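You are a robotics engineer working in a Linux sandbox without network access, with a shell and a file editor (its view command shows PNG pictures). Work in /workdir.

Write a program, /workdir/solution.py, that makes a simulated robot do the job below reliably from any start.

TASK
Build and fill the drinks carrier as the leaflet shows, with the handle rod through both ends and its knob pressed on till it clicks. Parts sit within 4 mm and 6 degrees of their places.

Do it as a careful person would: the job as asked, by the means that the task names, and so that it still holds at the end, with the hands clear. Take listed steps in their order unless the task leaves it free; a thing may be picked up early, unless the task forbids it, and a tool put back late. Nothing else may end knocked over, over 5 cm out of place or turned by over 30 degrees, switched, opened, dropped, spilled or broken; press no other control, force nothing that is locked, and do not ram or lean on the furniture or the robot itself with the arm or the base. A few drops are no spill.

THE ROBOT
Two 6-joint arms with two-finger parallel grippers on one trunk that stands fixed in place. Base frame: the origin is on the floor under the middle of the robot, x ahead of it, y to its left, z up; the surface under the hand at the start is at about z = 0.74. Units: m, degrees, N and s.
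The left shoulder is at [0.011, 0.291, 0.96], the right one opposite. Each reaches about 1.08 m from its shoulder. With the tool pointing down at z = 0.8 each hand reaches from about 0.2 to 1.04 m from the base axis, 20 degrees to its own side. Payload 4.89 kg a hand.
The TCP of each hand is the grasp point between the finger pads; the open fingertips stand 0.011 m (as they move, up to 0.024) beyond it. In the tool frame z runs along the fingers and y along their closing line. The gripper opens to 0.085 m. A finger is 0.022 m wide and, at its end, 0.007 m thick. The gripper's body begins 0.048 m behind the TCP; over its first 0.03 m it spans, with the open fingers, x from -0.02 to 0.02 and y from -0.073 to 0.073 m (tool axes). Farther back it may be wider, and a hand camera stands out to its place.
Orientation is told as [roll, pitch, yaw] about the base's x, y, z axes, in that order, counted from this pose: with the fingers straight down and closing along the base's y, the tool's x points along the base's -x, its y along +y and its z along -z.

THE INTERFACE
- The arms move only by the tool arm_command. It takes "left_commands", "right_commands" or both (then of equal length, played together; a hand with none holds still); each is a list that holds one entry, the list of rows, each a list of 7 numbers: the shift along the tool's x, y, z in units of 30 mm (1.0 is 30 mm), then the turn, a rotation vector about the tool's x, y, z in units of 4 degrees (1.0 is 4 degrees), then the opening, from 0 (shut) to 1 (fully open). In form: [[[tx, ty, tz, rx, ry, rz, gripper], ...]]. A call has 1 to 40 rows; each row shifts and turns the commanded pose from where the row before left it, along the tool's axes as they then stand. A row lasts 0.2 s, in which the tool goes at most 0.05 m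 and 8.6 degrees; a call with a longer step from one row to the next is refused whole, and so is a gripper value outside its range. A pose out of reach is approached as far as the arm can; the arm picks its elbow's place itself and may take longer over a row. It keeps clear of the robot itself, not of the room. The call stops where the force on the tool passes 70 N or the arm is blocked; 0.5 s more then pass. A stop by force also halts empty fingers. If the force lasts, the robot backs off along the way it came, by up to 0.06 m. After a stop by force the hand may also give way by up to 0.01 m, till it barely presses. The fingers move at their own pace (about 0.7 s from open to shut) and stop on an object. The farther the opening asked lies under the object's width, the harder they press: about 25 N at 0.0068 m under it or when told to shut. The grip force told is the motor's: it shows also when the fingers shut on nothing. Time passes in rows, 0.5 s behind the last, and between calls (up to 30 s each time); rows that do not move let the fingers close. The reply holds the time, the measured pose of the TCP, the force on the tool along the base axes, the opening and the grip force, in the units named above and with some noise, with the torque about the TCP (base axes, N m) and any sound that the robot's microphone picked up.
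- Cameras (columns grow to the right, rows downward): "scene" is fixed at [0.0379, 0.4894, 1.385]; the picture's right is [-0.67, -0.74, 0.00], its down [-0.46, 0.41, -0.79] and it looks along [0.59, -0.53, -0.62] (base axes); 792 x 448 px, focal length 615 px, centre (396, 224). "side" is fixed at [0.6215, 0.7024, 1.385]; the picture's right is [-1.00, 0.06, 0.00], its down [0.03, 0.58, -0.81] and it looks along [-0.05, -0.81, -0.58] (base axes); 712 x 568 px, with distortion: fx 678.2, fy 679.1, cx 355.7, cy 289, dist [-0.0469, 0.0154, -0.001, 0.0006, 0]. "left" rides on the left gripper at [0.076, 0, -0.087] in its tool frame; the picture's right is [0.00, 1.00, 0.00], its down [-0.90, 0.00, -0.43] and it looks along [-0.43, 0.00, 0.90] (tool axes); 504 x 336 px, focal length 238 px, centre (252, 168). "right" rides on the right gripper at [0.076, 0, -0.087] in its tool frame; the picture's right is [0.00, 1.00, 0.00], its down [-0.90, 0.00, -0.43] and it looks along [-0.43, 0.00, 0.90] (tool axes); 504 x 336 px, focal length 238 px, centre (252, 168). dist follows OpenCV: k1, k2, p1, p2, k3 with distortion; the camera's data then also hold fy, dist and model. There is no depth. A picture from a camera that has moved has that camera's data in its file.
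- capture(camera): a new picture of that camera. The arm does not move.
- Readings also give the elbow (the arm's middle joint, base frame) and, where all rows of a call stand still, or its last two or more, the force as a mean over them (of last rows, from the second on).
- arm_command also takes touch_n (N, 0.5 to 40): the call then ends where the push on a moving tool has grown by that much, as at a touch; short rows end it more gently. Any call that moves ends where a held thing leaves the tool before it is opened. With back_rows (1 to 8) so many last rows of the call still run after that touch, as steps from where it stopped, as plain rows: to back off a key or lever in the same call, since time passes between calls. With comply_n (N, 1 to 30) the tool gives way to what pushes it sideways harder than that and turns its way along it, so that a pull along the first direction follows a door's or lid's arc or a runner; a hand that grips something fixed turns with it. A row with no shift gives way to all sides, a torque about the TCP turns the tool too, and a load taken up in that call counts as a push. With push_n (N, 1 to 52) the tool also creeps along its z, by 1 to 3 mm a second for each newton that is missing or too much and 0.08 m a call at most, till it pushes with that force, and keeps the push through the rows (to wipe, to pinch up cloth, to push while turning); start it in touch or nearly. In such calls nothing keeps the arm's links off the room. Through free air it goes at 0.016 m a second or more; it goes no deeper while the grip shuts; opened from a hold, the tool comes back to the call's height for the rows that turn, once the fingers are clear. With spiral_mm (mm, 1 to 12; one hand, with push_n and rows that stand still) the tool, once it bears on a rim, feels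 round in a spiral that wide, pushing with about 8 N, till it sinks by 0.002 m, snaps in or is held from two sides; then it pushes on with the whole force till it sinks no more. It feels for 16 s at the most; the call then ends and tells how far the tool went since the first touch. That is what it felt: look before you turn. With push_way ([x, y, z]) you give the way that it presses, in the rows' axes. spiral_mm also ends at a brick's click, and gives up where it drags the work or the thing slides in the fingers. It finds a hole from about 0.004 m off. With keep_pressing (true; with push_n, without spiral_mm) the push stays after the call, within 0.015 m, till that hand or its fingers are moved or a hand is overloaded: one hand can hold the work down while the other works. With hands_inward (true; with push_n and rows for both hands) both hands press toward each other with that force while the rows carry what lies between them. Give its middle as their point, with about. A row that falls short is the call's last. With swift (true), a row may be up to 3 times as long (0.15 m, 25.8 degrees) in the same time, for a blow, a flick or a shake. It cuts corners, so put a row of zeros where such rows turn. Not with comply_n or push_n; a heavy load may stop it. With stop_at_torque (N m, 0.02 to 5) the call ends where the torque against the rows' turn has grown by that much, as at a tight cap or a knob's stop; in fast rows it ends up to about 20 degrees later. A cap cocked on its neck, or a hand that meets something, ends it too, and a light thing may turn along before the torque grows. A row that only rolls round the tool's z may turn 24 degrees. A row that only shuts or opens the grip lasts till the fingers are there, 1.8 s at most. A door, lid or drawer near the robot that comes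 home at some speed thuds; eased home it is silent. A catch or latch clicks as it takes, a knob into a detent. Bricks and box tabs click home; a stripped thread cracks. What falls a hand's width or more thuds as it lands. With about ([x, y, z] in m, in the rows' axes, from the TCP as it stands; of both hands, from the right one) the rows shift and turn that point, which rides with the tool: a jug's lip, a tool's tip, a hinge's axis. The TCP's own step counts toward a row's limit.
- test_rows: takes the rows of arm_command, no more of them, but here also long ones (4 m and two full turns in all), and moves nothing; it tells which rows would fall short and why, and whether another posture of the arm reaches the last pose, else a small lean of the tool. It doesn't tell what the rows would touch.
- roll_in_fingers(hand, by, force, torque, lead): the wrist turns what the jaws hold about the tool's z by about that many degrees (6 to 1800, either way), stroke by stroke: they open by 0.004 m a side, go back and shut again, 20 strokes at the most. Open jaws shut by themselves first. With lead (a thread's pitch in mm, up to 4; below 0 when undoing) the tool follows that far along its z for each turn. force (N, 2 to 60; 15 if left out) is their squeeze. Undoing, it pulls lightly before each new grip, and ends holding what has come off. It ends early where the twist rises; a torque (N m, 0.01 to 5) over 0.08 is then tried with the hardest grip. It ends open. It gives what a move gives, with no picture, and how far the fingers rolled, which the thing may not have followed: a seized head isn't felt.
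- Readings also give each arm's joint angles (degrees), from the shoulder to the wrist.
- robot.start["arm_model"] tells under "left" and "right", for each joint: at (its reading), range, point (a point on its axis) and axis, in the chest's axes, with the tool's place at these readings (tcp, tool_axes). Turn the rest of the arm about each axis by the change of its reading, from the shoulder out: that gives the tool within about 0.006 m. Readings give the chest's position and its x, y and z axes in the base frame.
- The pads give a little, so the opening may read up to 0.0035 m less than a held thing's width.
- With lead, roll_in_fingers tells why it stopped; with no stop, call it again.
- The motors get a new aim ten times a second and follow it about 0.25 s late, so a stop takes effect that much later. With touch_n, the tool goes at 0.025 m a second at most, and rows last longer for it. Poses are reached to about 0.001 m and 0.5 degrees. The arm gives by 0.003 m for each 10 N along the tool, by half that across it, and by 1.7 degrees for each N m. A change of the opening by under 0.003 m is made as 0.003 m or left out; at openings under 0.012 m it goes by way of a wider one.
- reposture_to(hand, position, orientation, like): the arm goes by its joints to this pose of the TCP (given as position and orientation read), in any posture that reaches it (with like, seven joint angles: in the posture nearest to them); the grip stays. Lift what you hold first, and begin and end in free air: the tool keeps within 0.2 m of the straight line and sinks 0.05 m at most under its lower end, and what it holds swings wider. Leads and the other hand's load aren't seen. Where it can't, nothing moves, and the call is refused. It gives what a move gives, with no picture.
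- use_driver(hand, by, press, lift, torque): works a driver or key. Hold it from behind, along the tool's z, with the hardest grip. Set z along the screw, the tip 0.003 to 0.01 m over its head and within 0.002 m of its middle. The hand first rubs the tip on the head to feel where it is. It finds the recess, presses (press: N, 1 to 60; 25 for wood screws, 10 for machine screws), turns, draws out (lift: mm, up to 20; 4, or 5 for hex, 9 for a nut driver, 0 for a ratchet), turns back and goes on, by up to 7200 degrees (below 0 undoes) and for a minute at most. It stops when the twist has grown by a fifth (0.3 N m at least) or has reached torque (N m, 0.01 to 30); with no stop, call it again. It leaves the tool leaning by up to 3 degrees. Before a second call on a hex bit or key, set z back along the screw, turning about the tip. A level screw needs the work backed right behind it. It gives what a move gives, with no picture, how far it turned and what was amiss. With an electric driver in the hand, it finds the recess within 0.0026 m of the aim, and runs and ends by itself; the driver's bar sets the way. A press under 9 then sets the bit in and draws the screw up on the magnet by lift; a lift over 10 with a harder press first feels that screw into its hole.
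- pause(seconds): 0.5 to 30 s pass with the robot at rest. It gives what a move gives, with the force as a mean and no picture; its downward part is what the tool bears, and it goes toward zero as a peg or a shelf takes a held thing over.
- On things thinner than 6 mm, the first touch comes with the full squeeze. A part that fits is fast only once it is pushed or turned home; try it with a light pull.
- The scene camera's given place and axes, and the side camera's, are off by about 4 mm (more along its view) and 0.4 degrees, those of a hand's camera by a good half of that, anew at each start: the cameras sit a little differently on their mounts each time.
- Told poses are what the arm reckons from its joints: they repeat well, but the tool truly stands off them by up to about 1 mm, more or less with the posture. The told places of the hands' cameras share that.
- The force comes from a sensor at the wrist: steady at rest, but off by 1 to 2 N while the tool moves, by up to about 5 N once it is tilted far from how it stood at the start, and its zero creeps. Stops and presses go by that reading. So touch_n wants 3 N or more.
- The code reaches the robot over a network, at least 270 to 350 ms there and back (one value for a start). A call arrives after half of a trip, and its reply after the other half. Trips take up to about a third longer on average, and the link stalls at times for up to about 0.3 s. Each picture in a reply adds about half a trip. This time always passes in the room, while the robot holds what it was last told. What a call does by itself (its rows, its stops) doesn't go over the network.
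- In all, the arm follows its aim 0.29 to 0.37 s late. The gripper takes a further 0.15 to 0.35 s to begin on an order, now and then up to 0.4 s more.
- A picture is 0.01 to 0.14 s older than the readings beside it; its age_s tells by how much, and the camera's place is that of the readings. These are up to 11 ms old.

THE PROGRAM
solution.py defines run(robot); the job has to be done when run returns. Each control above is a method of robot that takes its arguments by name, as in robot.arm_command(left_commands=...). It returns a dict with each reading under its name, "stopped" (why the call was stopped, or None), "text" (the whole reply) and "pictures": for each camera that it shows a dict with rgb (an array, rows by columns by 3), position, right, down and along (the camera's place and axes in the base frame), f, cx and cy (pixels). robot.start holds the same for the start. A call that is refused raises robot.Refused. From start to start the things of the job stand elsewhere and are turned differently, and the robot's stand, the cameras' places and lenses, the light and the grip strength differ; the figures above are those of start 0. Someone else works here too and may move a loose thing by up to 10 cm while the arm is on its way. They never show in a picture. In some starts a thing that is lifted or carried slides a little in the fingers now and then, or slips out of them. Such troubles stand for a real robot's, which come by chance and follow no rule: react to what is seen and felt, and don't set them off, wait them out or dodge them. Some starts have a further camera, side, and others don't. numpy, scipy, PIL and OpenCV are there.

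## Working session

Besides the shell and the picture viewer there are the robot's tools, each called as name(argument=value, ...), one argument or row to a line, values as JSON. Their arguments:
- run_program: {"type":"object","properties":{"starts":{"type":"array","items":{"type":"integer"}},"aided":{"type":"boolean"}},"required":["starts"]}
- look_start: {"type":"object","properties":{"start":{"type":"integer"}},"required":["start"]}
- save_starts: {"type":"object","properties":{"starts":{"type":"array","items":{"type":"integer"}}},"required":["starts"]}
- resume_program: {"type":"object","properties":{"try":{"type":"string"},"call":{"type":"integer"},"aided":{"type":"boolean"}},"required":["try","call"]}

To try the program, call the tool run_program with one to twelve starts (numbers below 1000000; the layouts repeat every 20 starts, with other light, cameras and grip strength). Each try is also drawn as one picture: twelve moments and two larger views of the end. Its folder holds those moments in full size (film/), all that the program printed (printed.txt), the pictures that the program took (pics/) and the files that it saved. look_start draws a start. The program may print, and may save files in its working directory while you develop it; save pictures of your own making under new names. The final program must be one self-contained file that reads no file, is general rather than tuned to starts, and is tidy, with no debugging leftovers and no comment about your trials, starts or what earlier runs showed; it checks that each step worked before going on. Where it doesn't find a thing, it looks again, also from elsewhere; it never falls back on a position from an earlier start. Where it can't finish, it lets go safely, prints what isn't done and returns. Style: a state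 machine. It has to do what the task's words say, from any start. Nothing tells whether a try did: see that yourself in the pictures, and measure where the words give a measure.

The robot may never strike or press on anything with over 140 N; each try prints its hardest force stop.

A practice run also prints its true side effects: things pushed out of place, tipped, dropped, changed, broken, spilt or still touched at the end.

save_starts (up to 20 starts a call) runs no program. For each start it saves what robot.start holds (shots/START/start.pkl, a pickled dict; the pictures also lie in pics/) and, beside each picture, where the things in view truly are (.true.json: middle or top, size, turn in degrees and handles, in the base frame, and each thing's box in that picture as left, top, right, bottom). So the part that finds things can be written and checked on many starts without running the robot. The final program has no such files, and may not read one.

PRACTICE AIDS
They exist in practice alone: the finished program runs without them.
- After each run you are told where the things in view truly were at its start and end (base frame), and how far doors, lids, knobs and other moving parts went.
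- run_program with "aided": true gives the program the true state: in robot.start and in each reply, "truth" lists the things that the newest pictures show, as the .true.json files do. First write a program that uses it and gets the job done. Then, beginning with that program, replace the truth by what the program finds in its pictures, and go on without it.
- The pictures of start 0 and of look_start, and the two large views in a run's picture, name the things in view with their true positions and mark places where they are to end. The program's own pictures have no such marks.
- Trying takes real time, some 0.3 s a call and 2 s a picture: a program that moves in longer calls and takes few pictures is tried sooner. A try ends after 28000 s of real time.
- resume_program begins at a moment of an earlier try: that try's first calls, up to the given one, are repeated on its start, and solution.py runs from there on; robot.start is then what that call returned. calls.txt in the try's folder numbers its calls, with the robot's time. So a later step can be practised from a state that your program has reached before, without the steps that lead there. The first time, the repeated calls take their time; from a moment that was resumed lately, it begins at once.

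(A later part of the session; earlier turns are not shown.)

```bash
cd /workdir/dev; cat p5_cell.py p6_job.py
```

```text
# ---------------------------------------------------------------- moving and looking

OVERHEAD = TABLE + 0.185
ARM_ROOM = 0.035
SURE = 0.0005
RESTS = (0.42, 0.48, 1.12, 0), (0.33, 0.6, 1.15, 30), (0.2, 0.68, 1.15, 60), (0.5, 0.6, 1.3, 0)


def pruned(start, way):
    """The way without its pauses, but for one at each corner."""
    stops = [start] + [at for last, at in zip([start] + way, way) if np.abs(at - last).max() > 1e-6]
    kept = []
    for before, at, after in zip(stops, stops[1:], stops[2:] + stops[-1:]):
        kept += [at] * (1 if unit((at - before)[:3, 3]) @ unit((after - at)[:3, 3]) > 0.9 else 2)
    return kept or [start]


class Trouble(Exception):
    """A step did not work; the message tells why."""


class Workcell:
    """The two arms among the bodies."""

    def __init__(self, robot, bodies):
        self.robot, self.bodies = robot, bodies
        self.arms = [Arm(name, robot.start) for name in ("left", "right")]
        self.heard, self.far_side = "", 0.9

    def other(self, arm):
        return self.arms[arm is self.arms[0]]

    def known(self, *but):
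        return [b for b in self.bodies if b.pose is not None and b not in but]

    def skin(self, arm, tool, gap, ignore=()):
        points = hand_shape(round(1000 * gap)).skin
        if arm.held and arm.held not in ignore:
            points = np.vstack([points, apply(arm.grip, arm.held.shape.skin)])
        return apply(tool, points)

    def clearance(self, arm, tool, gap, ignore=()):
        """How far the arm, with its hand and load, stays from the table and the bodies; -1 out of reach."""
        _, _, links, reaches = arm.posture(tool)
        if not reaches:
            return -1.0
        skin, spheres = self.skin(arm, tool, gap, ignore), link_points(links[:3])
        if spheres[:, 0].max() > self.far_side or np.abs(spheres[:, 1]).max() > 0.76:
            return -1.0
        points, radii = np.vstack([skin, spheres[:, :3]]), np.append(np.zeros(len(skin)), spheres[:, 3] + 0.01)
        return min((points[:, 2] - radii).min() - TABLE,
                   *(b.shape.clearance(apply(inverse(b.pose), points), radii) for b in self.known(arm.held, *ignore)))

    def spacing(self, arm, tool, beside=None, hands=True):
        """How far the arm stays from the other one, whose tool stands where it is or at `beside`."""
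        other = self.other(arm)
        tools = {arm: tool, other: other.pose if beside is None else beside}
        spheres = {a: link_points(a.posture(t)[2]) for a, t in tools.items()}
        a, b = spheres.values()
        gaps = [(np.linalg.norm(a[:, None, :3] - b[:, :3], axis=2) - a[:, None, 3] - b[:, 3]).min()]
        for one, two in ((arm, other), (other, arm)):
            skin = self.skin(one, tools[one], one.gap)[::3] if hands else np.zeros((0, 3))
            points, radii = np.vstack([skin, spheres[one][:, :3]]), np.append(np.zeros(len(skin)), spheres[one][:, 3])
            gaps.append(hand_shape(round(1000 * two.gap)).clearance(apply(inverse(tools[two]), points), radii))
        return min(gaps)

    def play(self, ways, **options):
        """Runs arms along their ways, which are lists of poses. Returns why the robot stopped, or None."""
        count, stopped = max(map(len, ways.values())), None
        for first in range(0, count, 40):
            piece = {arm: (way + way[-1:] * count)[first:min(first + 40, count)] for arm, way in ways.items()}
            try:
                reply = self.robot.arm_command(**{f"{a.name}_commands": [a.rows(way)] for a, way in piece.items()}, **options)
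            except self.robot.Refused as refusal:
                raise Trouble(f"a move was refused ({refusal})")
            stopped = reply["stopped"]
            self.heard += reply["text"]
            for arm in self.arms:
                arm.read(reply)
            for arm, way in piece.items():
                arm.aim = arm.pose if stopped else way[-1]
            for arm in self.arms:
                if arm.held and arm.gap < 0.0015:
                    lost, arm.held = arm.held, None
                    lost.lose()
                    raise Trouble(f"the {lost.name} slipped out of the fingers")
            if stopped:
                break
        return stopped

    def glide(self, ways):
        """A move through free air."""
        stopped = self.play({arm: way + way[-1:] for arm, way in ways.items()})
        for arm, way in ways.items():
            distance, angle = apart(arm.pose, way[-1])
            if distance > 0.0015 or angle > 0.7:
                arm.aim = arm.pose
            if stopped or distance > 0.012 or angle > 3:
                raise Trouble(f"the {arm.name} arm fell short ({stopped})")

    def move(self, arm, goal, step=0.02):
        self.glide({arm: arm.line(arm.aim, goal, step)})

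    def settle(self, arm, goal):
        """Goes to a near goal and takes out what the readings show it to be missed by."""
        self.move(arm, goal, 0.012)
        for _ in range(2):
            distance, angle = apart(arm.pose, goal)
            if distance > 0.0005 or angle > 0.25:
                arm.aim = arm.pose
                self.glide({arm: [goal]})

    def feel(self, arm, goal, step=0.0015, force=4):
        """Goes slowly toward the goal till the tool touches something. Returns why it stopped, or None."""
        return self.play({arm: arm.line(arm.aim, goal, step, 3)}, touch_n=force)

    def fingers(self, arm, opening):
        if opening != arm.opening:
            arm.opening = opening
            self.play({arm: [arm.aim]})

    def route(self, arm, goal, alone=False):
        """A clear way up, across above everything loose, and down to the goal; None if there is none."""
        step = 0.03 if arm.held else 0.045
        room = min(0.02, self.spacing(arm, arm.aim) - 0.003)

        def leg(a, b, least):
            way = arm.line(a, b, step)
            if all(self.clearance(arm, at, arm.gap) > least and (alone or self.spacing(arm, at) > room) for at in way[::-1]):
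                return way + way[-1:]

        def tops(at):
            rise = OVERHEAD - self.skin(arm, at, arm.gap)[:, 2].min()
            first = withdrawn(at, np.clip(rise, 0, 0.05))
            return first, [shifted(first, Z * (max(0, rise - 0.05) + more)) for more in (0, 0.05, 0.11)]

        (off, starts), (on, ends) = tops(arm.aim), tops(goal)
        leave, arrive = leg(arm.aim, off, -0.5), leg(on, goal, 0.001)
        if not leave or not arrive:
            return None
        ups = [(at, way) for at in starts if (way := leg(off, at, -0.5))]
        downs = [(at, way) for at in ends if (way := leg(at, on, 0.002))]
        pairs = sorted(itertools.product(ups, downs), key=lambda pair: len(pair[0][1]) + len(pair[1][1]))
        for (start, up), (end, down) in pairs:
            if across := leg(start, end, 0.014):
                return pruned(arm.aim, leave + up + across + down + arrive)
        for (start, up), (end, down) in pairs[:1]:
            for x, y, z, like in itertools.product((0.45, 0.33, 0.58), (0.3, 0.5, 0.1), (1.12, 1.27), (start, end)):
                via = pose((x, y * arm.side, z), like[:3, :3])
                if (to := leg(start, via, 0.014)) and (fro := leg(via, end, 0.014)):
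                    return pruned(arm.aim, leave + up + to + fro + down + arrive)
        return None

    def travel(self, arm, goal):
        way = self.route(arm, goal)
        if way is None and (wanted := self.route(arm, goal, alone=True)):
            self.make_room(arm, wanted)
            way = self.route(arm, goal)
        if way is None:
            raise Trouble(f"there is no clear way for the {arm.name} arm")
        self.glide({arm: way})

    def rests(self, arm):
        """Places out of the way, the nearest first."""
        return [tool_pose((x, y * arm.side, z), yaw * arm.side) for x, y, z, yaw in RESTS]

    def make_room(self, arm, tools):
        """Takes the other arm aside if it is in the way of these tool poses."""
        other = self.other(arm)
        for least in (ARM_ROOM, 0.022):
            for rest in [other.pose] + self.rests(other):
                if all(self.spacing(arm, tool, rest) > least for tool in tools):
                    if apart(rest, other.pose)[0] < 0.001:
                        return
                    if way := self.route(other, rest):
                        return self.glide({other: way})
        raise Trouble(f"the {other.name} arm cannot get out of the way")

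    def snap(self, arm):
        return View(self.robot.capture(camera=arm.name)["pictures"][arm.name], arm, self.arms)

    def free(self, arm, tool, besides=(None,)):
        """Whether a hand can stand there to look, well clear of the things and of the other tool at `besides`."""
        return (arm.posture(tool)[3] and self.skin(arm, tool, arm.gap)[:, 2].min() > TABLE + 0.14
                and all(self.spacing(arm, tool, beside) > ARM_ROOM + 0.01 for beside in besides)
                and self.clearance(arm, tool, arm.gap) > 0.03)

    def visit(self, arm, tools):
        """A picture from the first of these tool poses that the arm can get to, in a list; else an empty list."""
        for tool in tools:
            way = self.route(arm, tool)
            if way and self.in_reach(arm, way):
                self.glide({arm: way})
                return [self.snap(arm)]
        return []

    def observe(self, arm, guesses, views=(), besides=(None,), most=2):
        """Adds pictures from the places that tell most about the first guess's pose, relative to the second's."""
        other, (body, at, _, _) = self.other(arm), guesses[0]
        marks = apply(at, body.shape.landmarks)
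        points, ways = np.repeat(marks, 3, axis=0), np.tile(np.eye(3), (len(marks), 1))
        moves = np.hstack([sign * leverage(guess.frame, points, ways) for sign, guess in zip((1, -1), guesses)])

        @functools.cache
        def gain(k):
            return Sight(arm, {arm: tools[k], other: other.pose}).information(guesses, self.known(), True)

        def doubt(information):
            return np.sqrt(np.trace(moves @ np.linalg.solve(information, moves.T)) / len(marks))

        views, tools, here = list(views), [arm.pose], self.free(arm, arm.pose, besides)
        gathered = np.diag(np.concatenate([guess.spread for guess in guesses]) ** -2)
        gathered = gathered + sum(view.information(guesses, self.known(), view is not views[0]) for view in views)
        if here and doubt(gathered + gain(0)) < 2 * SURE:
            views, gathered, most = views + [self.snap(arm)], gathered + gain(0), most - (most > 1)
            if doubt(gathered) < SURE:
                return views
        tools += [tool for distance in (0.22, 0.29, 0.38) for yaw in range(-180, 180, 30) for pitch in (-55, -40, -20, 0, 20, 40, 58)
                  if self.free(arm, tool := looking_at(marks.mean(0), distance, yaw, pitch, 0.2), besides)]
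        for _ in range(most):
            ranked = sorted(range(1, len(tools)), key=lambda k: doubt(gathered + gain(k)) * (1 + apart(arm.aim, tools[k])[1] / 600))
            for view in self.visit(arm, [tools[k] for k in ranked if apart(arm.aim, tools[k])[0] > 0.02]):
                views.append(view)
                gathered = gathered + view.information(guesses, self.known(), True)
            if doubt(gathered) < SURE:
                break
        return views

    def in_reach(self, arm, way):
        """Asks the robot whether it would follow this way."""
        some = way[::-1][::len(way) // 40 + 1][::-1]
        return "every row is in reach" in self.robot.test_rows(**{f"{arm.name}_commands": [arm.rows(some)]})["text"]


# ---------------------------------------------------------------- the parts, their grips and their places

Grip = collections.namedtuple("Grip", "tool width opening cost")
Stop = collections.namedtuple("Stop", "back yaw within")
SEATED = Stop(0, 0, None)
KNOB_ON_ROD = pose(SHAFT * Z, turn(X, 180))
SAG = 0.0007


class Part(Body):
    """A thing to be built in.

    turns: the poses in which it looks the same. rests: the orientations in which it can lie. holds: the grips that
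    can seat it; rescues: further grips, for when it has fallen. seats: its possible poses in the carrier. stops: its
    way in, told as distances back from the seat along `way`; where a stop has a `within`, the part is looked at
    till it is that near to its aim.
    """

    def __init__(self, name, shape, colour, turns, rests, holds, rescues, seats, way, stops):
        super().__init__(name, shape, colour)
        self.turns, self.rests, self.holds, self.rescues = turns, rests, holds, rescues
        self.seats, self.way, self.stops = seats, way, stops
        self.seat = self.last = None
        self.searches = self.picks = 0
        self.missed = []

    def before(self, seat, stop):
        return seat @ pose(-stop.back * self.way, turn(Z, stop.yaw))

    def lose(self):
        """Keeps only where it was last."""
        if self.pose is not None:
            self.last = apply(self.pose, self.shape.bounds.mean(0))
        self.pose = self.seat = None
        self.spread, self.searches = LOOSE, 0


def rolls(step):
    return [spin(Z, angle) for angle in range(0, 360, step)]


def across(along, above, yaw, pitch=0):
    """A tool pose that meets a part's z axis from the side."""
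    return spin(Y, -90) @ tool_pose((along, 0, above), yaw, pitch)


def divider(name, half, slot_side, yaw, holds, stops):
    """holds: the tool's offset along the plate, its height and its pitch, the best first."""
    faces = DIVIDER_THICKNESS, 0.016
    holds = [Grip(tool_pose((-offset, 0, height), 0, pitch), *faces, 0.15 * i) for i, (offset, height, pitch) in enumerate(holds)]
    rescues = [Grip(spin(X, 90) @ tool_pose((x, 0, 0.0167 + 0.00012 * abs(pitch)), yaw, pitch), DIVIDER_HEIGHT, 0.069, 0.02 * abs(pitch))
               for x in (-0.05, -0.035, -0.02, 0.02, 0.035, 0.05) for yaw in (0, 180) for pitch in (0, -20, 20)]
    rescues += [Grip(spin(Y, side) @ tool_pose((x, 0, top), yaw, pitch), *faces, 0)
                for side, top, xs in ((0, 0.032, (-0.045, 0.045)), (180, 0.032, (-0.04, 0.04)), (90, half, (0,)), (-90, half, (0,)))
                for x in xs for yaw in (0, 180) for pitch in (-40, 0, 40)]
    return Part(name, divider_shape(half, slot_side), "wood", rolls(180), [np.eye(3), turn(X, 90), turn(X, -90)],
                holds, rescues, [upright(0, 0, FLOOR + DIVIDER_HEIGHT / 2, yaw)], -Z, stops)


def bottle(name, colour, diagonal):
    holds = [Grip(tool_pose((0, 0, BOTTLE_HEIGHT + 0.0015)), 2 * CAP_RADIUS, 0.046, 0)]
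    rescues = [Grip(across(along, above, yaw, pitch), 2 * BOTTLE_RADIUS, 0.066, 0.01 * abs(pitch) + 20 * above)
               for along in (0.025, 0.05) for above in (0.002, 0.012) for yaw in (0, 180) for pitch in (0, -25, 25)]
    return Part(name, bottle_shape(), colour, rolls(30), [np.eye(3), turn(Y, 90)], holds, rescues,
                [pose(k * CELL * [1, diagonal, 0] + FLOOR * Z) for k in (-1, 1)], -Z,
                [Stop(0.18, 0, 0.008), Stop(0.08, 0, 0.004), Stop(0.012, 0, 0.003)])


def rod():
    holds = [Grip(across(-0.014, above, yaw, pitch), 2 * KNOB_RADIUS, 0.042, 0.001 * yaw + 30 * above + 0.005 * abs(pitch))
             for above in (0.006, 0.0125) for yaw in (0, 180) for pitch in (0, -18, 18)]
    rescues = [Grip(across(along, 0.0175, yaw, pitch), 0.016, 0.03, 0.01 * abs(pitch))
               for along in (0.045, 0.08, 0.12) for yaw in (0, 180) for pitch in (0, -25, 25)]
    seats = [lying(-k * HALF_LENGTH, 0, HOLE_HEIGHT, 90 - 90 * k) for k in (-1, 1)]
    return Part("handle rod", rod_shape(), "wood", rolls(15), [turn(Y, 90)], holds, rescues, seats, Z,
                [Stop(SHAFT + PEG + 0.02, 0, 0.005), Stop(SHAFT + 0.004, 0, 0.0015), Stop(0.05, 0, 0.002), Stop(0.014, 0, 0.0015)])


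def knob():
    sides = 2 * KNOB_RADIUS, 0.042
    holds = [Grip(across(-0.0125, 0, yaw, pitch) @ pose(-(0.019 + 0.00003 * abs(pitch)) * Z), *sides, 0.002 * yaw + 0.03 * abs(pitch))
             for yaw in (0, 180) for pitch in (0, -14, 14, -26, 26)]
    rescues = [Grip(pose(-KNOB / 2 * Z) @ spin(X, end) @ tool_pose((0, 0, 0.018)), *sides, 0) for end in (0, 180)]
    return Part("end knob", knob_shape(), "wood", rolls(15), [np.eye(3), turn(X, 180), turn(Y, 90)], holds, rescues, [], Z,
                [Stop(PEG + 0.015, 0, 0.002), Stop(0.006, 0, None)])


# ---------------------------------------------------------------- planning

Pick = collections.namedtuple("Pick", "arm grip")


class Planner(Workcell):
    """Knows the things of the job, and chooses arms, grips and seats for the parts."""

    def __init__(self, robot):
        self.carrier = Body("carrier", carrier_shape())
        self.leaflet = Body("leaflet", leaflet_shape(), "print")
        self.handle_board = Body("handle board", board_shape((-0.055, 0.05), 0.009, 0.028))
        self.knob_board = Body("knob board", board_shape((0.03,), 0.015, 0.025))
        self.short = divider("short divider", 0.064, 1, 90,
                             [(0, 0.02, 0), (0, 0.035, 0), (0.025, 0.03, 0), (-0.025, 0.03, 0), (0.025, 0.035, 20)],
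                             [Stop(0.18, 0, 0.008), Stop(0.055, 0, 0.0015)])
        self.long = divider("long divider", 0.07, -1, 0,
                            [(0.036, 0.035, 20), (0.042, 0.035, 12), (0.041, 0.035, 26), (0.027, 0.035, 0)],
                            [Stop(0.18, 20, 0.008), Stop(0.074, 20, 0.0025), Stop(0.07, 0, None)])
        self.bottles = [bottle("zobo bottle", "red", 1) for _ in "ab"] + [bottle("kunu bottle", "yellow", -1) for _ in "ab"]
        self.rod, self.knob = rod(), knob()
        self.parts = [self.short, self.long, *self.bottles, self.rod, self.knob]
        trunk = Body("trunk", trunk_shape())
        trunk.pose = np.eye(4)
        super().__init__(robot, [trunk, self.carrier, self.leaflet, self.handle_board, self.knob_board, *self.parts])

    def free_seats(self, part):
        if part is self.knob:
            return [shifted(self.rod.seat, -SAG * Z) @ KNOB_ON_ROD]
        taken = [p.seat[:3, 3] for p in self.parts if p.seat is not None and p.name == part.name]
        return [s for s in part.seats if all(np.linalg.norm(s[:3, 3] - t) > 0.02 for t in taken)]

    def awkwardness(self, arm, tool):
        lean = np.degrees(np.arccos(np.clip(-tool[2, 2], -1, 1)))
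        twisted = abs(arm.posture(tool)[1]) if lean < 64 else 180
        if twisted > 165:
            return np.inf
        return 0.003 * lean + 0.0005 * twisted + 0.01 * max(0, twisted - 140) + 0.5 * (0.6 - arm.side * tool[1, 3])

    def tightness(self, arm, tools, gaps, part):
        """A cost that grows as the hand comes near to things at these tool poses."""
        room = FAR
        for tool, gap in itertools.product(tools, gaps):
            room = min(room, self.clearance(arm, tool, gap, [part]))
            if room <= 0:
                return np.inf
        if not any(all(self.spacing(arm, tool, rest) > 0.025 for tool in tools) for rest in self.rests(self.other(arm))):
            return np.inf
        return max(0, 1 - room / 0.007)

    def pick_cost(self, arm, part, grip):
        tool = part.pose @ grip.tool
        tools = [withdrawn(tool, up) for up in (0, 0.015, 0.03, 0.05)]
        tools += [shifted(tools[-1], Z * up) for up in np.linspace(0.03, max(0.03, OVERHEAD + 0.02 - tool[2, 3]), 3)]
        failures = sum(np.abs(tool - failed).max() < 0.02 for failed in part.missed)
        return self.tightness(arm, tools, (grip.opening, grip.width), part) + 0.5 * failures

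    def seating(self, arm, part, grip):
        """The cost and the pose in the carrier of the best seat for a part held like this."""
        seats = [seat @ t for seat in self.free_seats(part) for t in part.turns]
        least, best = np.inf, None
        for cost, k in sorted((self.awkwardness(arm, self.carrier.pose @ seat @ grip.tool), k) for k, seat in enumerate(seats)):
            if cost >= least:
                break
            tools = [part.before(self.carrier.pose @ seats[k], stop) @ grip.tool for stop in [SEATED] + part.stops]
            cost += self.tightness(arm, tools, (grip.opening, grip.width), part)
            if part is self.knob and cost < least:
                cost += self.backing(self.other(arm), tools)[0]
            if cost < least:
                least, best = cost, seats[k]
        return least, best

    def backing(self, arm, beside):
        """The cost and the tool pose for shut fingers behind the rod's head, with the other tool at `beside`."""
        rod_pose = self.carrier.pose @ self.rod.seat
        tools = [rod_pose @ roll @ across(-HEAD - 0.011, 0.01, yaw) for roll in rolls(15) for yaw in (0, 180)]
        for cost, tool in sorted(((self.awkwardness(arm, tool), tool) for tool in tools), key=lambda c: c[0]):
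            ends = tool, shifted(tool, -0.025 * rod_pose[:3, 2])
            if cost < np.inf and all(self.clearance(arm, end, 0, [self.rod]) > 0.006 for end in ends) \
                    and min(self.spacing(arm, end, b) for end in ends for b in beside) > ARM_ROOM + 0.01:
                return cost, tool
        return np.inf, None

    def best_picks(self, part, arms, grips, later):
        """The picks that are possible, cheapest first; later(arm, i) is what grips[i] costs from there on."""
        later = functools.cache(later)
        queue = [(grip.cost + self.awkwardness(arm, part.pose @ t @ grip.tool), 0, k, i, j)
                 for k, arm in enumerate(arms) for i, grip in enumerate(grips) for j, t in enumerate(part.turns)]
        queue = sorted(entry for entry in queue if entry[0] < np.inf)
        while queue:
            cost, stage, k, i, j = queue.pop(0)
            grip = grips[i]._replace(tool=part.turns[j] @ grips[i].tool)
            if stage == 2:
                yield Pick(arms[k], grip)
                continue
            cost += later(arms[k], i) if stage else self.pick_cost(arms[k], part, grip)
            if cost < np.inf:
                bisect.insort(queue, (cost, stage + 1, k, i, j))

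    def plan_pick(self, part, arms):
        """A pick that can seat the part or, failing that, one from which the other hand can take it over."""
        direct = self.best_picks(part, arms, part.holds, lambda arm, i: self.seating(arm, part, part.holds[i])[0])
        relayed = (pick for pick in self.best_picks(part, arms, part.holds + part.rescues, lambda arm, i: 0)
                   if self.plan_meeting(part, pick))
        pick = next(itertools.chain(direct, relayed), None)
        if pick is None:
            raise Trouble(f"no grip suits the {part.name}")
        return pick

    def plan_meeting(self, part, given):
        """The other hand's pick, and the pose of the part in the air, for a hand-over; None if there is none."""
        giver, taker = given.arm, self.other(given.arm)
        for hold in sorted(part.holds, key=lambda grip: grip.cost):
            grips = [hold._replace(tool=t @ hold.tool) for t in part.turns]
            grips = [g for g in grips if -0.45 < g.tool[:3, 2] @ given.grip.tool[:3, 2] < 0.55 and hands_clear(given.grip, g)]
            if not grips or self.seating(taker, part, hold)[1] is None:
                continue
            options = []
            for grip, share in itertools.product(grips, (0.5, 0.38, 0.62)):
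                level = Rotation.align_vectors([-Z], [unit(share * grip.tool[:3, 2] + (1 - share) * given.grip.tool[:3, 2])])[0]
                for x, yaw in itertools.product((0.42, 0.5, 0.58), range(0, 360, 20)):
                    at = pose((x, 0, 1.04), turn(Z, yaw) @ level.as_matrix())
                    cost = self.awkwardness(giver, at @ given.grip.tool) + self.awkwardness(taker, at @ grip.tool)
                    options.append((cost + (at @ given.grip.tool)[1, 2] * giver.side + (at @ grip.tool)[1, 2] * taker.side, at, grip))
            for cost, at, grip in sorted(options, key=lambda option: option[0])[:80]:
                ours, theirs = ([at @ g.tool @ pose(-back * Z) for back in (0, 0.09)] for g in (given.grip, grip))
                if cost < np.inf and all(self.clearance(arm, tool, FULL_GAP, [part]) > 0.02
                                         for arm, tools in ((giver, ours), (taker, theirs)) for tool in tools) \
                        and all(self.spacing(giver, a, b, hands=False) > ARM_ROOM for a in ours for b in theirs):
                    return Pick(taker, grip), at
        return None


def hands_clear(first, second):
    """Whether a hand can come in along its axis to one grip while another keeps, opens and leaves the other."""
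    for one, two in ((first, second), (second, first)):
        still = hand_shape(round(1000 * one.width))
        for back, gap in ((0, two.width), (0, two.opening), (0.02, two.opening), (0.04, two.opening)):
            between = inverse(one.tool) @ two.tool @ pose(-back * Z)
            if still.clearance(apply(between, hand_shape(round(1000 * gap)).skin)) < 0.002:
                return False
    return True
```

```bash
cd /workdir/dev; cat p6b_find.py p7_states.py dbg.py
```

```text
# ---------------------------------------------------------------- finding and following things

OVERVIEW = (0.52, 0.22, 25), (0.45, 0.2, -5)
FOUND, GONE = 0.62, 0.45


def standing_trials(middle, half_x, half_y, z, half_yaw, count=70000):
    """Random upright orientations, and places in an area."""
    x, y, yaw = np.random.default_rng(0).uniform(-1, 1, (3, count))
    places = np.column_stack([middle[0] + half_x * x, middle[1] + half_y * y, np.full(count, z)])
    return Rotation.from_rotvec(np.outer(np.radians(half_yaw) * yaw, Z)).as_matrix(), places


def fallen_trials(part, scatters, count=300000):
    """Random orientations and places, near to where it was last, in which a part may have come to lie."""
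    random = np.random.default_rng(part.searches)
    tips = Rotation.from_rotvec(random.normal(size=(count, 3)) * random.choice([0.01, 0.12, 0.7], (count, 1)))
    yaws = Rotation.from_rotvec(np.outer(random.uniform(0, 2 * np.pi, count), Z))
    axes = (yaws * tips).as_matrix() @ np.array(part.rests)[random.integers(len(part.rests), size=count)]
    places = part.last + random.normal(size=(count, 3)) * random.choice(scatters, (count, 1)) - axes @ part.shape.bounds.mean(0)
    lifts = random.uniform(size=count) * random.choice([0.011, 0.03, 0.15], count, p=[0.75, 0.15, 0.1])
    places[:, 2] = TABLE + lifts - (axes[:, 2] @ part.shape.vertices[::3].T).min(1)
    on_table = (places[:, 0] > 0.15) & (np.abs(places[:, 1]) < 0.75)
    return axes[on_table], places[on_table]


def rolled(part, at):
    """The same pose of a round part that lies on its side, with its x axis as far down as can be."""
    if not part.shape.profiles or abs(at[2, 2]) > 0.97:
        return at
    return at @ spin(Z, heading(-at[2, :2]))


class Finder(Planner):
    """Finds the things in the hands' pictures, and keeps up with them."""

    def idle(self):
        return [arm for arm in self.arms if not arm.held]

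    def overview(self):
        """Pictures of the whole table from above."""
        views = []
        for x, y, pitch in OVERVIEW:
            for side in self.arms:
                arm = self.other(side) if side.held else side
                self.fingers(arm, FULL_GAP)
                self.travel(arm, tool_pose((x, y * side.side, 1.2), 0, pitch))
                views.append(self.snap(arm))
        return views

    def look_round(self, spot, views, count=3):
        """Pictures of a spot on the table, from sides that differ from each other and from those of these views."""
        spot, found = np.array([spot[0], spot[1], TABLE + 0.02]), []
        tools = [looking_at(spot, distance, yaw, pitch, 0.2) for yaw in range(-180, 180, 20)
                 for distance, pitch in ((0.34, 5), (0.34, 25), (0.42, 10))]
        for arm in sorted(self.idle(), key=lambda a: -a.side * spot[1]):
            self.fingers(arm, FULL_GAP)
            self.make_room(arm, [tool_pose((np.clip(spot[0], 0.4, 0.7), spot[1], 1.05))])
            free = [tool for tool in tools if self.free(arm, tool)]
            for _ in range(count - len(found)):
                taken = [unit(view.camera[:3, 3] - spot) for view in views + found] or [Z]
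                free.sort(key=lambda tool: max(unit(apply(tool, CAMERA[:3, 3]) - spot) @ line for line in taken) + tool[2, 3])
                found += self.visit(arm, free)
            if len(found) == count:
                break
        return found

    def sits(self, body, at):
        """Whether a body could rest at that pose: on something, and not inside it."""
        skin = apply(at, body.shape.skin)
        gap = min(skin[:, 2].min() - TABLE, *(b.shape.clearance(apply(inverse(b.pose), skin)) for b in self.known(body)))
        twins = [b for b in self.known(body) if b.name == body.name]
        return -0.0065 < gap < 0.006 and all(discrepancy(body, at, twin.pose) > 0.03 for twin in twins)

    def find(self, body, views, trials):
        """Looks for an upright body among the trials, and takes its pose if the views show it."""
        guesses = search(body, views, self.known(), *trials, slack(5, 5, 0, 0, 0, 2), 4)
        fits = [fit([about(body, STANDING, at)], views, self.known(), slide=5)[0] for at in guesses]
        fits = [found for found in fits if found.support > GONE and self.sits(body, found.pose)]
        if fits:
            body.pose = max(fits, key=merit).pose

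    def best_way_up(self, part, at, views):
        """The fit near that pose, or near it with the part turned over, whichever the views bear out better."""
        middle = pose(part.shape.bounds.mean(0))
        guesses = [about(part, LOOSE, guess) for guess in (at, at @ middle @ spin(X, 180) @ inverse(middle))]
        first = track(guesses[0], views, self.known())
        over = fit([about(part, LOOSE, first.pose @ middle @ spin(X, 180) @ inverse(middle))], views, self.known())[0]
        return max(first, over, key=merit)

    def candidates(self, part, views, scatters):
        """Fits of a part that may lie anyhow, the best first."""
        guesses = search(part, views, self.known(), *fallen_trials(part, scatters), slack(5, 5, 4, 9, 9, 6))
        fits = [self.best_way_up(part, at, views) for at in guesses]
        return sorted((found for found in fits if found.support > GONE and self.sits(part, found.pose)), key=merit, reverse=True)


# ---------------------------------------------------------------- the job

class Job(Finder):
    """The state machine: each state does one step, checks it and returns the next state."""

    def __init__(self, robot):
        super().__init__(robot)
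        self.part = self.arm = self.hold = self.seat = None
        self.stage = self.troubles = 0
        self.calibrated = False

    # -------- finding things

    def find(self, body, views, rests, places, least=0.45, spread=STANDING):
        fits = [fit(body, guess, views, self.known(body), spread) for guess in search(body, views, rests, places)]
        taken = [b.pose[:3, 3] for b in self.known(body) if b.name == body.name]
        fits = [f for f in fits if f.support > least and all(np.linalg.norm(f.pose[:3, 3] - p) > 0.03 for p in taken)]
        if not fits:
            raise Trouble(f"the {body.name} is not to be seen")
        body.pose = max(fits, key=lambda f: f.support * f.count ** 0.25).pose

    def refit(self, body, views, spread=STANDING, axes=None, least=0.5):
        """Takes the body's pose from the views, if they show it about where it was."""
        found = track(body, body.pose, views, self.known(body), spread, axes)
        if found.support < least or found.count < 20:
            raise Trouble(f"the {body.name} is not where it was")
        body.pose = found.pose

    def refit_carrier(self, views):
        self.refit(self.carrier, views)
        for part in self.parts:
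            if part.seat is not None:
                part.pose = self.carrier.pose @ part.seat

    def refit_held(self, views):
        self.refit(self.part, views, HELD, self.arm.pose)
        self.arm.grip = inverse(self.arm.pose) @ self.part.pose
        self.hold = self.hold._replace(tool=inverse(self.arm.grip))

    # -------- the held part and its way in

    def aim_for(self, stop):
        return self.part.before(self.carrier.pose @ self.seat, stop) @ self.hold.tool

    def shortfall(self):
        return -apply(inverse(self.carrier.pose @ self.seat), self.part.pose[:3, 3]) @ self.part.way

    def take(self, pick):
        """Shuts the fingers on the part, and checks that they hold it."""
        arm, grip = pick
        self.fingers(arm, 0)
        if not -0.004 < arm.gap - grip.width < 0.0025:
            raise Trouble(f"the fingers missed the {self.part.name}")
        self.arm, self.hold = pick
        arm.held, arm.grip = self.part, inverse(grip.tool)

    # -------- states

    def survey(self):
        views = []
        for x, y, pitch in ((0.52, 0.22, 25), (0.45, 0.2, -5)):
            for arm in self.arms:
                self.fingers(arm, FULL_GAP)
                self.travel(arm, tool_pose((x, y * arm.side, 1.2), 0, pitch))
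            views += [self.snap(arm) for arm in self.arms]
        level = [upright(0, 0, TABLE, yaw) for yaw in range(-30, 31, 3)]
        self.find(self.handle_board, views, level, grid((0.5, 0.25), 0.22, 0.24, 0.008))
        self.find(self.knob_board, views, level, grid((0.5, -0.25), 0.22, 0.24, 0.008))
        self.find(self.carrier, views, [upright(0, 0, TABLE, yaw) for yaw in range(0, 180, 6)], grid((0.5, 0), 0.22, 0.25, 0.008))
        self.find(self.leaflet, views, level, grid((0.7, 0.15), 0.2, 0.35, 0.008))
        self.far_side = self.leaflet.pose[0, 3] + 0.2
        homes = {self.short: self.knob_board.pose @ upright(0.11, 0, BOARD_TOP + DIVIDER_HEIGHT / 2, 90),
                 self.long: self.handle_board.pose @ upright(0.11, 0, BOARD_TOP + DIVIDER_HEIGHT / 2, 90),
                 self.rod: self.handle_board.pose @ lying(-0.1, 0.078, 0.031, -90),
                 self.knob: self.knob_board.pose @ lying(-0.1, 0.041, 0.031, 90)}
        for part in self.parts:
            part.pose = homes.get(part) if part.seat is None else self.carrier.pose @ part.seat
        for part in self.bottles:
            if part.seat is None:
                self.find(part, views, [pose((0, 0, TABLE + BOARD_TOP))], grid((0.5, 0), 0.3, 0.58, 0.005))
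        return self.choose if self.calibrated else self.calibrate

    def calibrate(self):
        """Each hand looks at the carrier from around it, to learn how its camera sits and how the arms differ."""
        middle = apply(self.carrier.pose, 0.085 * Z)
        for arm in self.arms:
            tools = [looking_at(middle, distance, yaw * arm.side, pitch, 0.15)
                     for yaw, pitch, distance in ((-110, 20, 0.26), (-20, -8, 0.27), (70, 20, 0.26), (0, 12, 0.34))]
            self.make_room(arm, tools)
            views = []
            for tool in tools:
                way = self.route(arm, tool)
                if way and self.in_reach(arm, way):
                    self.glide({arm: way})
                    views.append(self.snap(arm))
            others = self.known(self.carrier)
            found = fit(self.carrier, self.carrier.pose, views, others, slide=14, calibrate=[arm])
            found = fit(self.carrier, found.pose, views, others, slack(10, 10, 1, 0.1, 0.1, 5), slide=0, calibrate=[arm])
            if found.support < 0.65 or len(views) < 3:
                raise Trouble("the cameras could not be matched with the carrier")
            if arm is self.arms[0]:
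                self.carrier.pose = shifted(found.pose, Z * (TABLE - found.pose[2, 3]))
            offset = (self.carrier.pose - found.pose)[:3, 3]
            if np.linalg.norm(offset) > 0.005:
                raise Trouble("the two hands see the carrier in different places")
            arm.camera_offset += offset
            arm.tool_offset += offset + np.mean([(v.told - v.tool @ CAMERA)[:3, 3] for v in views], axis=0)
            arm.aim = arm.pose
        self.calibrated = True
        return self.choose

    def choose(self):
        self.part = next((part for part in self.parts if part.seat is None), None)
        return self.fetch if self.part else self.finish

    def fetch(self):
        part = self.part
        arm, grip = self.plan_pick(part, self.arms)
        tool = part.pose @ grip.tool
        above = shifted(withdrawn(tool, 0.05), Z * max(0.03, OVERHEAD - 0.02 - tool[2, 3]))
        self.fingers(arm, FULL_GAP)
        self.make_room(arm, [tool, above])
        self.travel(arm, above)
        views = [self.snap(arm)]
        self.refit(part, views)
        pick = _, grip = self.plan_pick(part, [arm])
        self.fingers(arm, grip.opening)
        self.travel(arm, withdrawn(part.pose @ grip.tool, 0.04))
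        self.refit(part, views + [self.snap(arm)])
        tool = part.pose @ grip.tool
        self.settle(arm, withdrawn(tool, 0.035))
        if self.feel(arm, tool, 0.003):
            raise Trouble(f"the fingers met something at the {part.name}")
        self.take(pick)
        self.move(arm, withdrawn(tool, 0.04), 0.008)
        return self.carry

    def hand_over(self):
        part, giver, given = self.part, self.arm, self.hold
        meeting = self.plan_meeting(part, Pick(giver, given))
        if meeting is None:
            raise Trouble(f"the {part.name} is held so that it can be neither seated nor handed over")
        (taker, grip), at = meeting
        self.travel(giver, at @ given.tool)
        self.fingers(taker, FULL_GAP)
        self.travel(taker, at @ grip.tool @ pose(-0.09 * Z))
        self.refit_held([self.snap(giver), self.snap(taker)])
        self.fingers(taker, grip.opening)
        self.settle(taker, part.pose @ grip.tool @ pose(-0.045 * Z))
        if self.feel(taker, part.pose @ grip.tool, 0.003):
            raise Trouble(f"the fingers met something while taking over the {part.name}")
        self.take(Pick(taker, grip))
        giver.held = None
        self.fingers(giver, given.opening)
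        self.move(giver, giver.aim @ pose(-0.09 * Z), 0.01)
        self.fingers(giver, FULL_GAP)
        return self.carry

    def carry(self):
        self.seat = self.seating(self.arm, self.part, self.hold)[1]
        if self.seat is None:
            return self.hand_over
        tools = [self.aim_for(stop) for stop in self.part.stops + [SEATED]]
        self.make_room(self.arm, tools)
        self.travel(self.arm, tools[0])
        self.stage = 0
        return self.align

    def look(self):
        """Sees, with both hands' cameras, where the carrier stands and how the part sits in the fingers."""
        part, arm = self.part, self.arm
        besides = [arm.pose, self.aim_for(part.stops[0]), self.aim_for(SEATED)]
        views = self.observe(self.other(arm), part, HELD, arm.pose, [self.snap(arm)], besides)
        self.refit_carrier(views)
        self.refit_held(views)

    def align(self):
        part, arm = self.part, self.arm
        stop = part.stops[self.stage]
        for _ in range(3):
            if stop.look:
                self.look()
            self.make_room(arm, [self.aim_for(s) for s in part.stops + [SEATED]])
            miss = discrepancy(part, part.pose, self.aim_for(stop) @ arm.grip)
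            self.settle(arm, self.aim_for(stop))
            if miss < 0.004:
                break
        if stop is not part.stops[-1]:
            return self.advance
        return self.back_rod if part is self.knob else self.insert

    def advance(self):
        if self.feel(self.arm, self.aim_for(self.part.stops[self.stage + 1]), 0.004):
            return self.retreat
        self.stage += 1
        return self.align

    def insert(self):
        part = self.part
        self.feel(self.arm, self.aim_for(Stop(0 if part is self.rod else -0.002, 0, False)), 0.002)
        return self.release if self.shortfall() < (0.003 if part is self.rod else 0.02) else self.retreat

    def retreat(self):
        """The part met something: goes back to the last stop with a look."""
        part, arm = self.part, self.arm
        print(f"the {part.name} stuck {1000 * self.shortfall():.0f} mm short of its seat")
        part.tries += 1
        if part.tries > 3:
            return None
        self.move(arm, self.aim_for(part.stops[self.stage]), 0.004)
        while not part.stops[self.stage].look:
            self.stage -= 1
            self.move(arm, self.aim_for(part.stops[self.stage]), 0.004)
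        return self.align

    def back_rod(self):
        arm = self.other(self.arm)
        tool = self.backing(arm, [self.arm.pose, self.aim_for(SEATED)])[1]
        if tool is None:
            raise Trouble("no hand can get behind the rod")
        self.fingers(arm, 0)
        away = shifted(tool, -0.015 * self.rod.pose[:3, 2])
        self.travel(arm, away)
        self.settle(arm, away)
        self.feel(arm, tool, 0.001)
        return self.press

    def press(self):
        arm = self.arm
        backer, axis = self.other(arm), self.rod.pose[:3, 2]
        self.feel(arm, self.aim_for(SEATED), 0.001)
        self.heard = ""
        for _ in range(16):
            if "snap" in self.heard or arm.force @ axis > 35:
                break
            self.play({arm: [shifted(arm.aim, -0.001 * axis)] * 3, backer: [shifted(backer.aim, 0.0005 * axis)] * 3})
        self.play({a: [shifted(a.pose, k * 0.001 * axis)] * 2 for a, k in ((arm, 1), (backer, -1))})
        self.move(backer, shifted(backer.aim, -0.015 * axis))
        return self.release

    def release(self):
        part, arm = self.part, self.arm
        arm.held = None
        self.fingers(arm, self.hold.opening)
        self.move(arm, shifted(arm.pose, Z * max(0.08, OVERHEAD + 0.04 - arm.pose[2, 3])), 0.015)
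        self.fingers(arm, FULL_GAP)
        part.seat = self.seat
        views = [self.snap(arm)]
        self.refit_carrier(views)
        self.refit(part, views, slack(2, 2, 1, 1, 1, 2))
        return self.choose

    def recover(self):
        self.troubles += 1
        if self.troubles > 2 or any(arm.held for arm in self.arms):
            return None
        for arm in self.arms:
            if arm.pose[2, 3] < 1:
                self.fingers(arm, max(arm.gap, self.hold.opening if self.hold else 0))
                self.move(arm, shifted(arm.pose, Z * (1 - arm.pose[2, 3])))
        return self.survey

    def finish(self):
        for arm in sorted(self.arms, key=lambda a: -a.pose[2, 3]):
            self.travel(arm, self.rests(arm)[0])
        return None


def run(robot):
    job = Job(robot)
    state = job.survey
    while state:
        try:
            state = state()
        except Trouble as trouble:
            print(trouble)
            state = None if state == job.recover else job.recover


# ================================================================ DEBUG (development only)
import pickle, time, os, sys
np.set_printoptions(precision=1, suppress=True, linewidth=200)
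_RESUME = None
_D = dict(n=0, calls=0, truth=None, fit=None, t=0, last={}, k=0, states={})
def _mm(v): return np.round(np.asarray(v) * 1000, 1)
_LOG = open('log.txt', 'w', buffering=1)
_print = print
def print(*a): _print(*a); _log('PRINT', *a)
def _log(*a): _print(f"[{_D['calls']} {_D['t']:.0f}s]", *a, file=_LOG)
class _Robot:
    def __init__(s, r): s.r = r; s.start = r.start; s.Refused = r.Refused; s.seen(r.start)
    def seen(s, reply):
        if reply.get('truth'):
            _D['truth'] = reply['truth']
            for t in reply['truth']:
                old = _D['last'].setdefault(t['name'], [])
                key = (*t['centre'], t['tilt'])
                if old and not any(np.abs(np.subtract(o, key)[:3]).max() < .0015 and abs(o[3] - key[3]) < 2 for o in old):
                    _log('      truth', t['name'], t['centre'], 'yaw', t['yaw'], 'tilt', t['tilt']); old.append(key)
                elif not old: old.append(key)
    def __getattr__(s, name):
        f = getattr(s.r, name)
        def call(**k):
            reply = f(**k); _D['calls'] += 1; _D['t'] = reply.get('time', _D['t']); s.seen(reply)
            if name == 'test_rows' and 'every row is in reach' not in reply['text']: _log('TEST', reply['text'][:300])
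            if name == 'arm_command':
                h = 'left' if 'left_commands' in k else 'right'
                extra = [l for l in reply['text'].splitlines() if not l.startswith(('left_', 'right_', 'time', 'chest')) and 'joints allow' not in l]
                if reply['stopped'] or extra:
                    _log('  move', h, {a: b for a, b in k.items() if 'commands' not in a}, 'F', reply[h + '_ft_force'], 'gap', reply[h + '_finger_gap'], ' | '.join(extra).split('; the commanded')[0][:260])
            return reply
        return call
def _vdump(v):
    return dict(rgb=cv2.imencode('.png', v.rgb)[1], told=v.told, arm=v.arm.name, mount=v.arm.mount, focal=v.arm.focal, centre=v.arm.centre, tool=v.tool, tools=v._tools)
def _vinit(self, picture, arm, arms, _f=View.__init__):
    _f(self, picture, arm, arms); self._tools = {a.name: (a.pose, a.gap) for a in arms}
View.__init__ = _vinit
def _report(job, body, guess, f, views, spread, axes):
    name, shape, others = body.name, body.shape, job.known(body)
    d = difference(guess, f.pose); txt = ''; t = None
    ts = [t for t in (_D['truth'] or []) if t['name'].endswith(name)]
    if ts:
        c = apply(f.pose, shape.bounds.mean(0)); t = min(ts, key=lambda t: np.linalg.norm(c - t['centre']))
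        txt = f"err {_mm(c - t['centre'])} tilt {np.degrees(np.arccos(min(1, f.pose[2, 2]))):.1f}/{t['tilt']}"
    _log(f"  fit#{_D['k']} {name} {len(views)}v {f.support:.2f}/{f.count} moved {_mm(d[:3])} {np.degrees(d[3:])}", txt)
    pickle.dump(dict(i=job.bodies.index(body), guess=guess, found=f.pose, views=[_vdump(v) for v in views], spread=spread, axes=axes, truth=t,
                     poses=[b.pose for b in job.bodies]), open(f"f{_D['k']:03d}.pkl", 'wb')); _D['k'] += 1
def _track(body, guess, views, others, spread=STANDING, axes=None, _f=track):
    f = _f(body, guess, views, others, spread, axes); _report(_D['job'], body, guess, f, views, spread, axes); return f
track = _track
def _wrap(cls, name, before=None, after=None):
    f = getattr(cls, name)
    def g(self, *a, **k):
        if before: before(self, *a, **k)
        r = None
        try:
            r = f(self, *a, **k); return r
        finally:
            if after: after(self, r, *a, **k)
    g.__name__ = name
    setattr(cls, name, g)
def _plan(s, r, part, *a):
    if r:
        t = part.pose @ r.grip.tool
        _log('  plan', r.arm.name, 'grasp', _mm(r.grip.tool[:3, 3]), np.degrees(r.arm.lean_and_yaw(t)), 'room', _mm(s.clearance(r.arm, t, r.grip.opening, [part])))
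_wrap(Job, 'plan_pick', after=_plan)
def _noroute(s, r, arm, goal, alone=False):
    if r is None and sys._getframe(2).f_code.co_name != 'observe':
        up = lambda t: shifted(t, Z * (1.15 - t[2, 3])); stops = [arm.aim, up(arm.aim), up(goal), goal]; gap = max(arm.gap, arm.opening)
        _log('  noroute', arm.name, [[(int(1000 * s.spacing(arm, t)), int(1000 * s.clearance(arm, t, gap)), int(arm.posture(t)[1])) for t in arm.line(a, b, .08, 30)] for a, b in zip(stops, stops[1:])])
_wrap(Job, 'route', after=_noroute)
def _enc(j, v):
    if isinstance(v, Body): return ('B', j.bodies.index(v))
    if isinstance(v, Arm): return ('A', j.arms.index(v))
    if isinstance(v, Grip): return ('P', [_enc(j, x) for x in v])
    return ('V', v)
def _dec(j, e): return j.bodies[e[1]] if e[0] == 'B' else j.arms[e[1]] if e[0] == 'A' else Grip(*[_dec(j, x) for x in e[1]]) if e[0] == 'P' else e[1]
def _state(j, n):
    _D['job'] = j
    if n not in ('choose', 'advance'): _log(n.upper(), j.part.name if j.part else '', j.stage if n == 'align' else '', f'cpu {time.process_time():.0f}')
    keep = lambda o, ks: {k: _enc(j, getattr(o, k)) for k in ks.split() if hasattr(o, k)}
    _D['states'].setdefault(_D['calls'], dict(state=n, job=keep(j, 'part arm hold seat stage calibrated far_side troubles'), bodies=[keep(b, 'pose seat tries home') for b in j.bodies],
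                                              arms=[keep(a, 'mount tool_offset camera_offset held grip aim opening reading gap') for a in j.arms]))
    pickle.dump(_D['states'], open('states.pkl', 'wb'))
for _n in [n for n in 'survey calibrate choose fetch carry align advance insert retreat back_rod press release verify recover relocate hand_over inspect finish give_up'.split() if hasattr(Job, n)]:
    _wrap(Job, _n, before=lambda s, n=_n: _state(s, n))
_run = run
def run(robot):
    r = _Robot(robot)
    if _RESUME:
        S = _RESUME_DATA; r.start = S['start']; _D['calls'] = _RESUME[1]
        def survey(j):
            for o, d in [(j, S['job'])] + list(zip(j.bodies, S['bodies'])) + list(zip(j.arms, S['arms'])):
                for k, e in d.items(): setattr(o, k, _dec(j, e))
            return getattr(j, _RESUME[2] or S['state'])
        Job.survey = survey
    st = {k: v for k, v in r.start.items() if k not in ('pictures', 'truth')}
    st['pictures'] = {k: {**p, 'rgb': np.zeros(p['rgb'].shape, np.uint8)} for k, p in r.start['pictures'].items()}
    pickle.dump(st, open('start.pkl', 'wb'))
    try: _run(r)
    except Exception:
        import traceback; _print('CRASH'); _log('PRINT CRASH', traceback.format_exc())
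```

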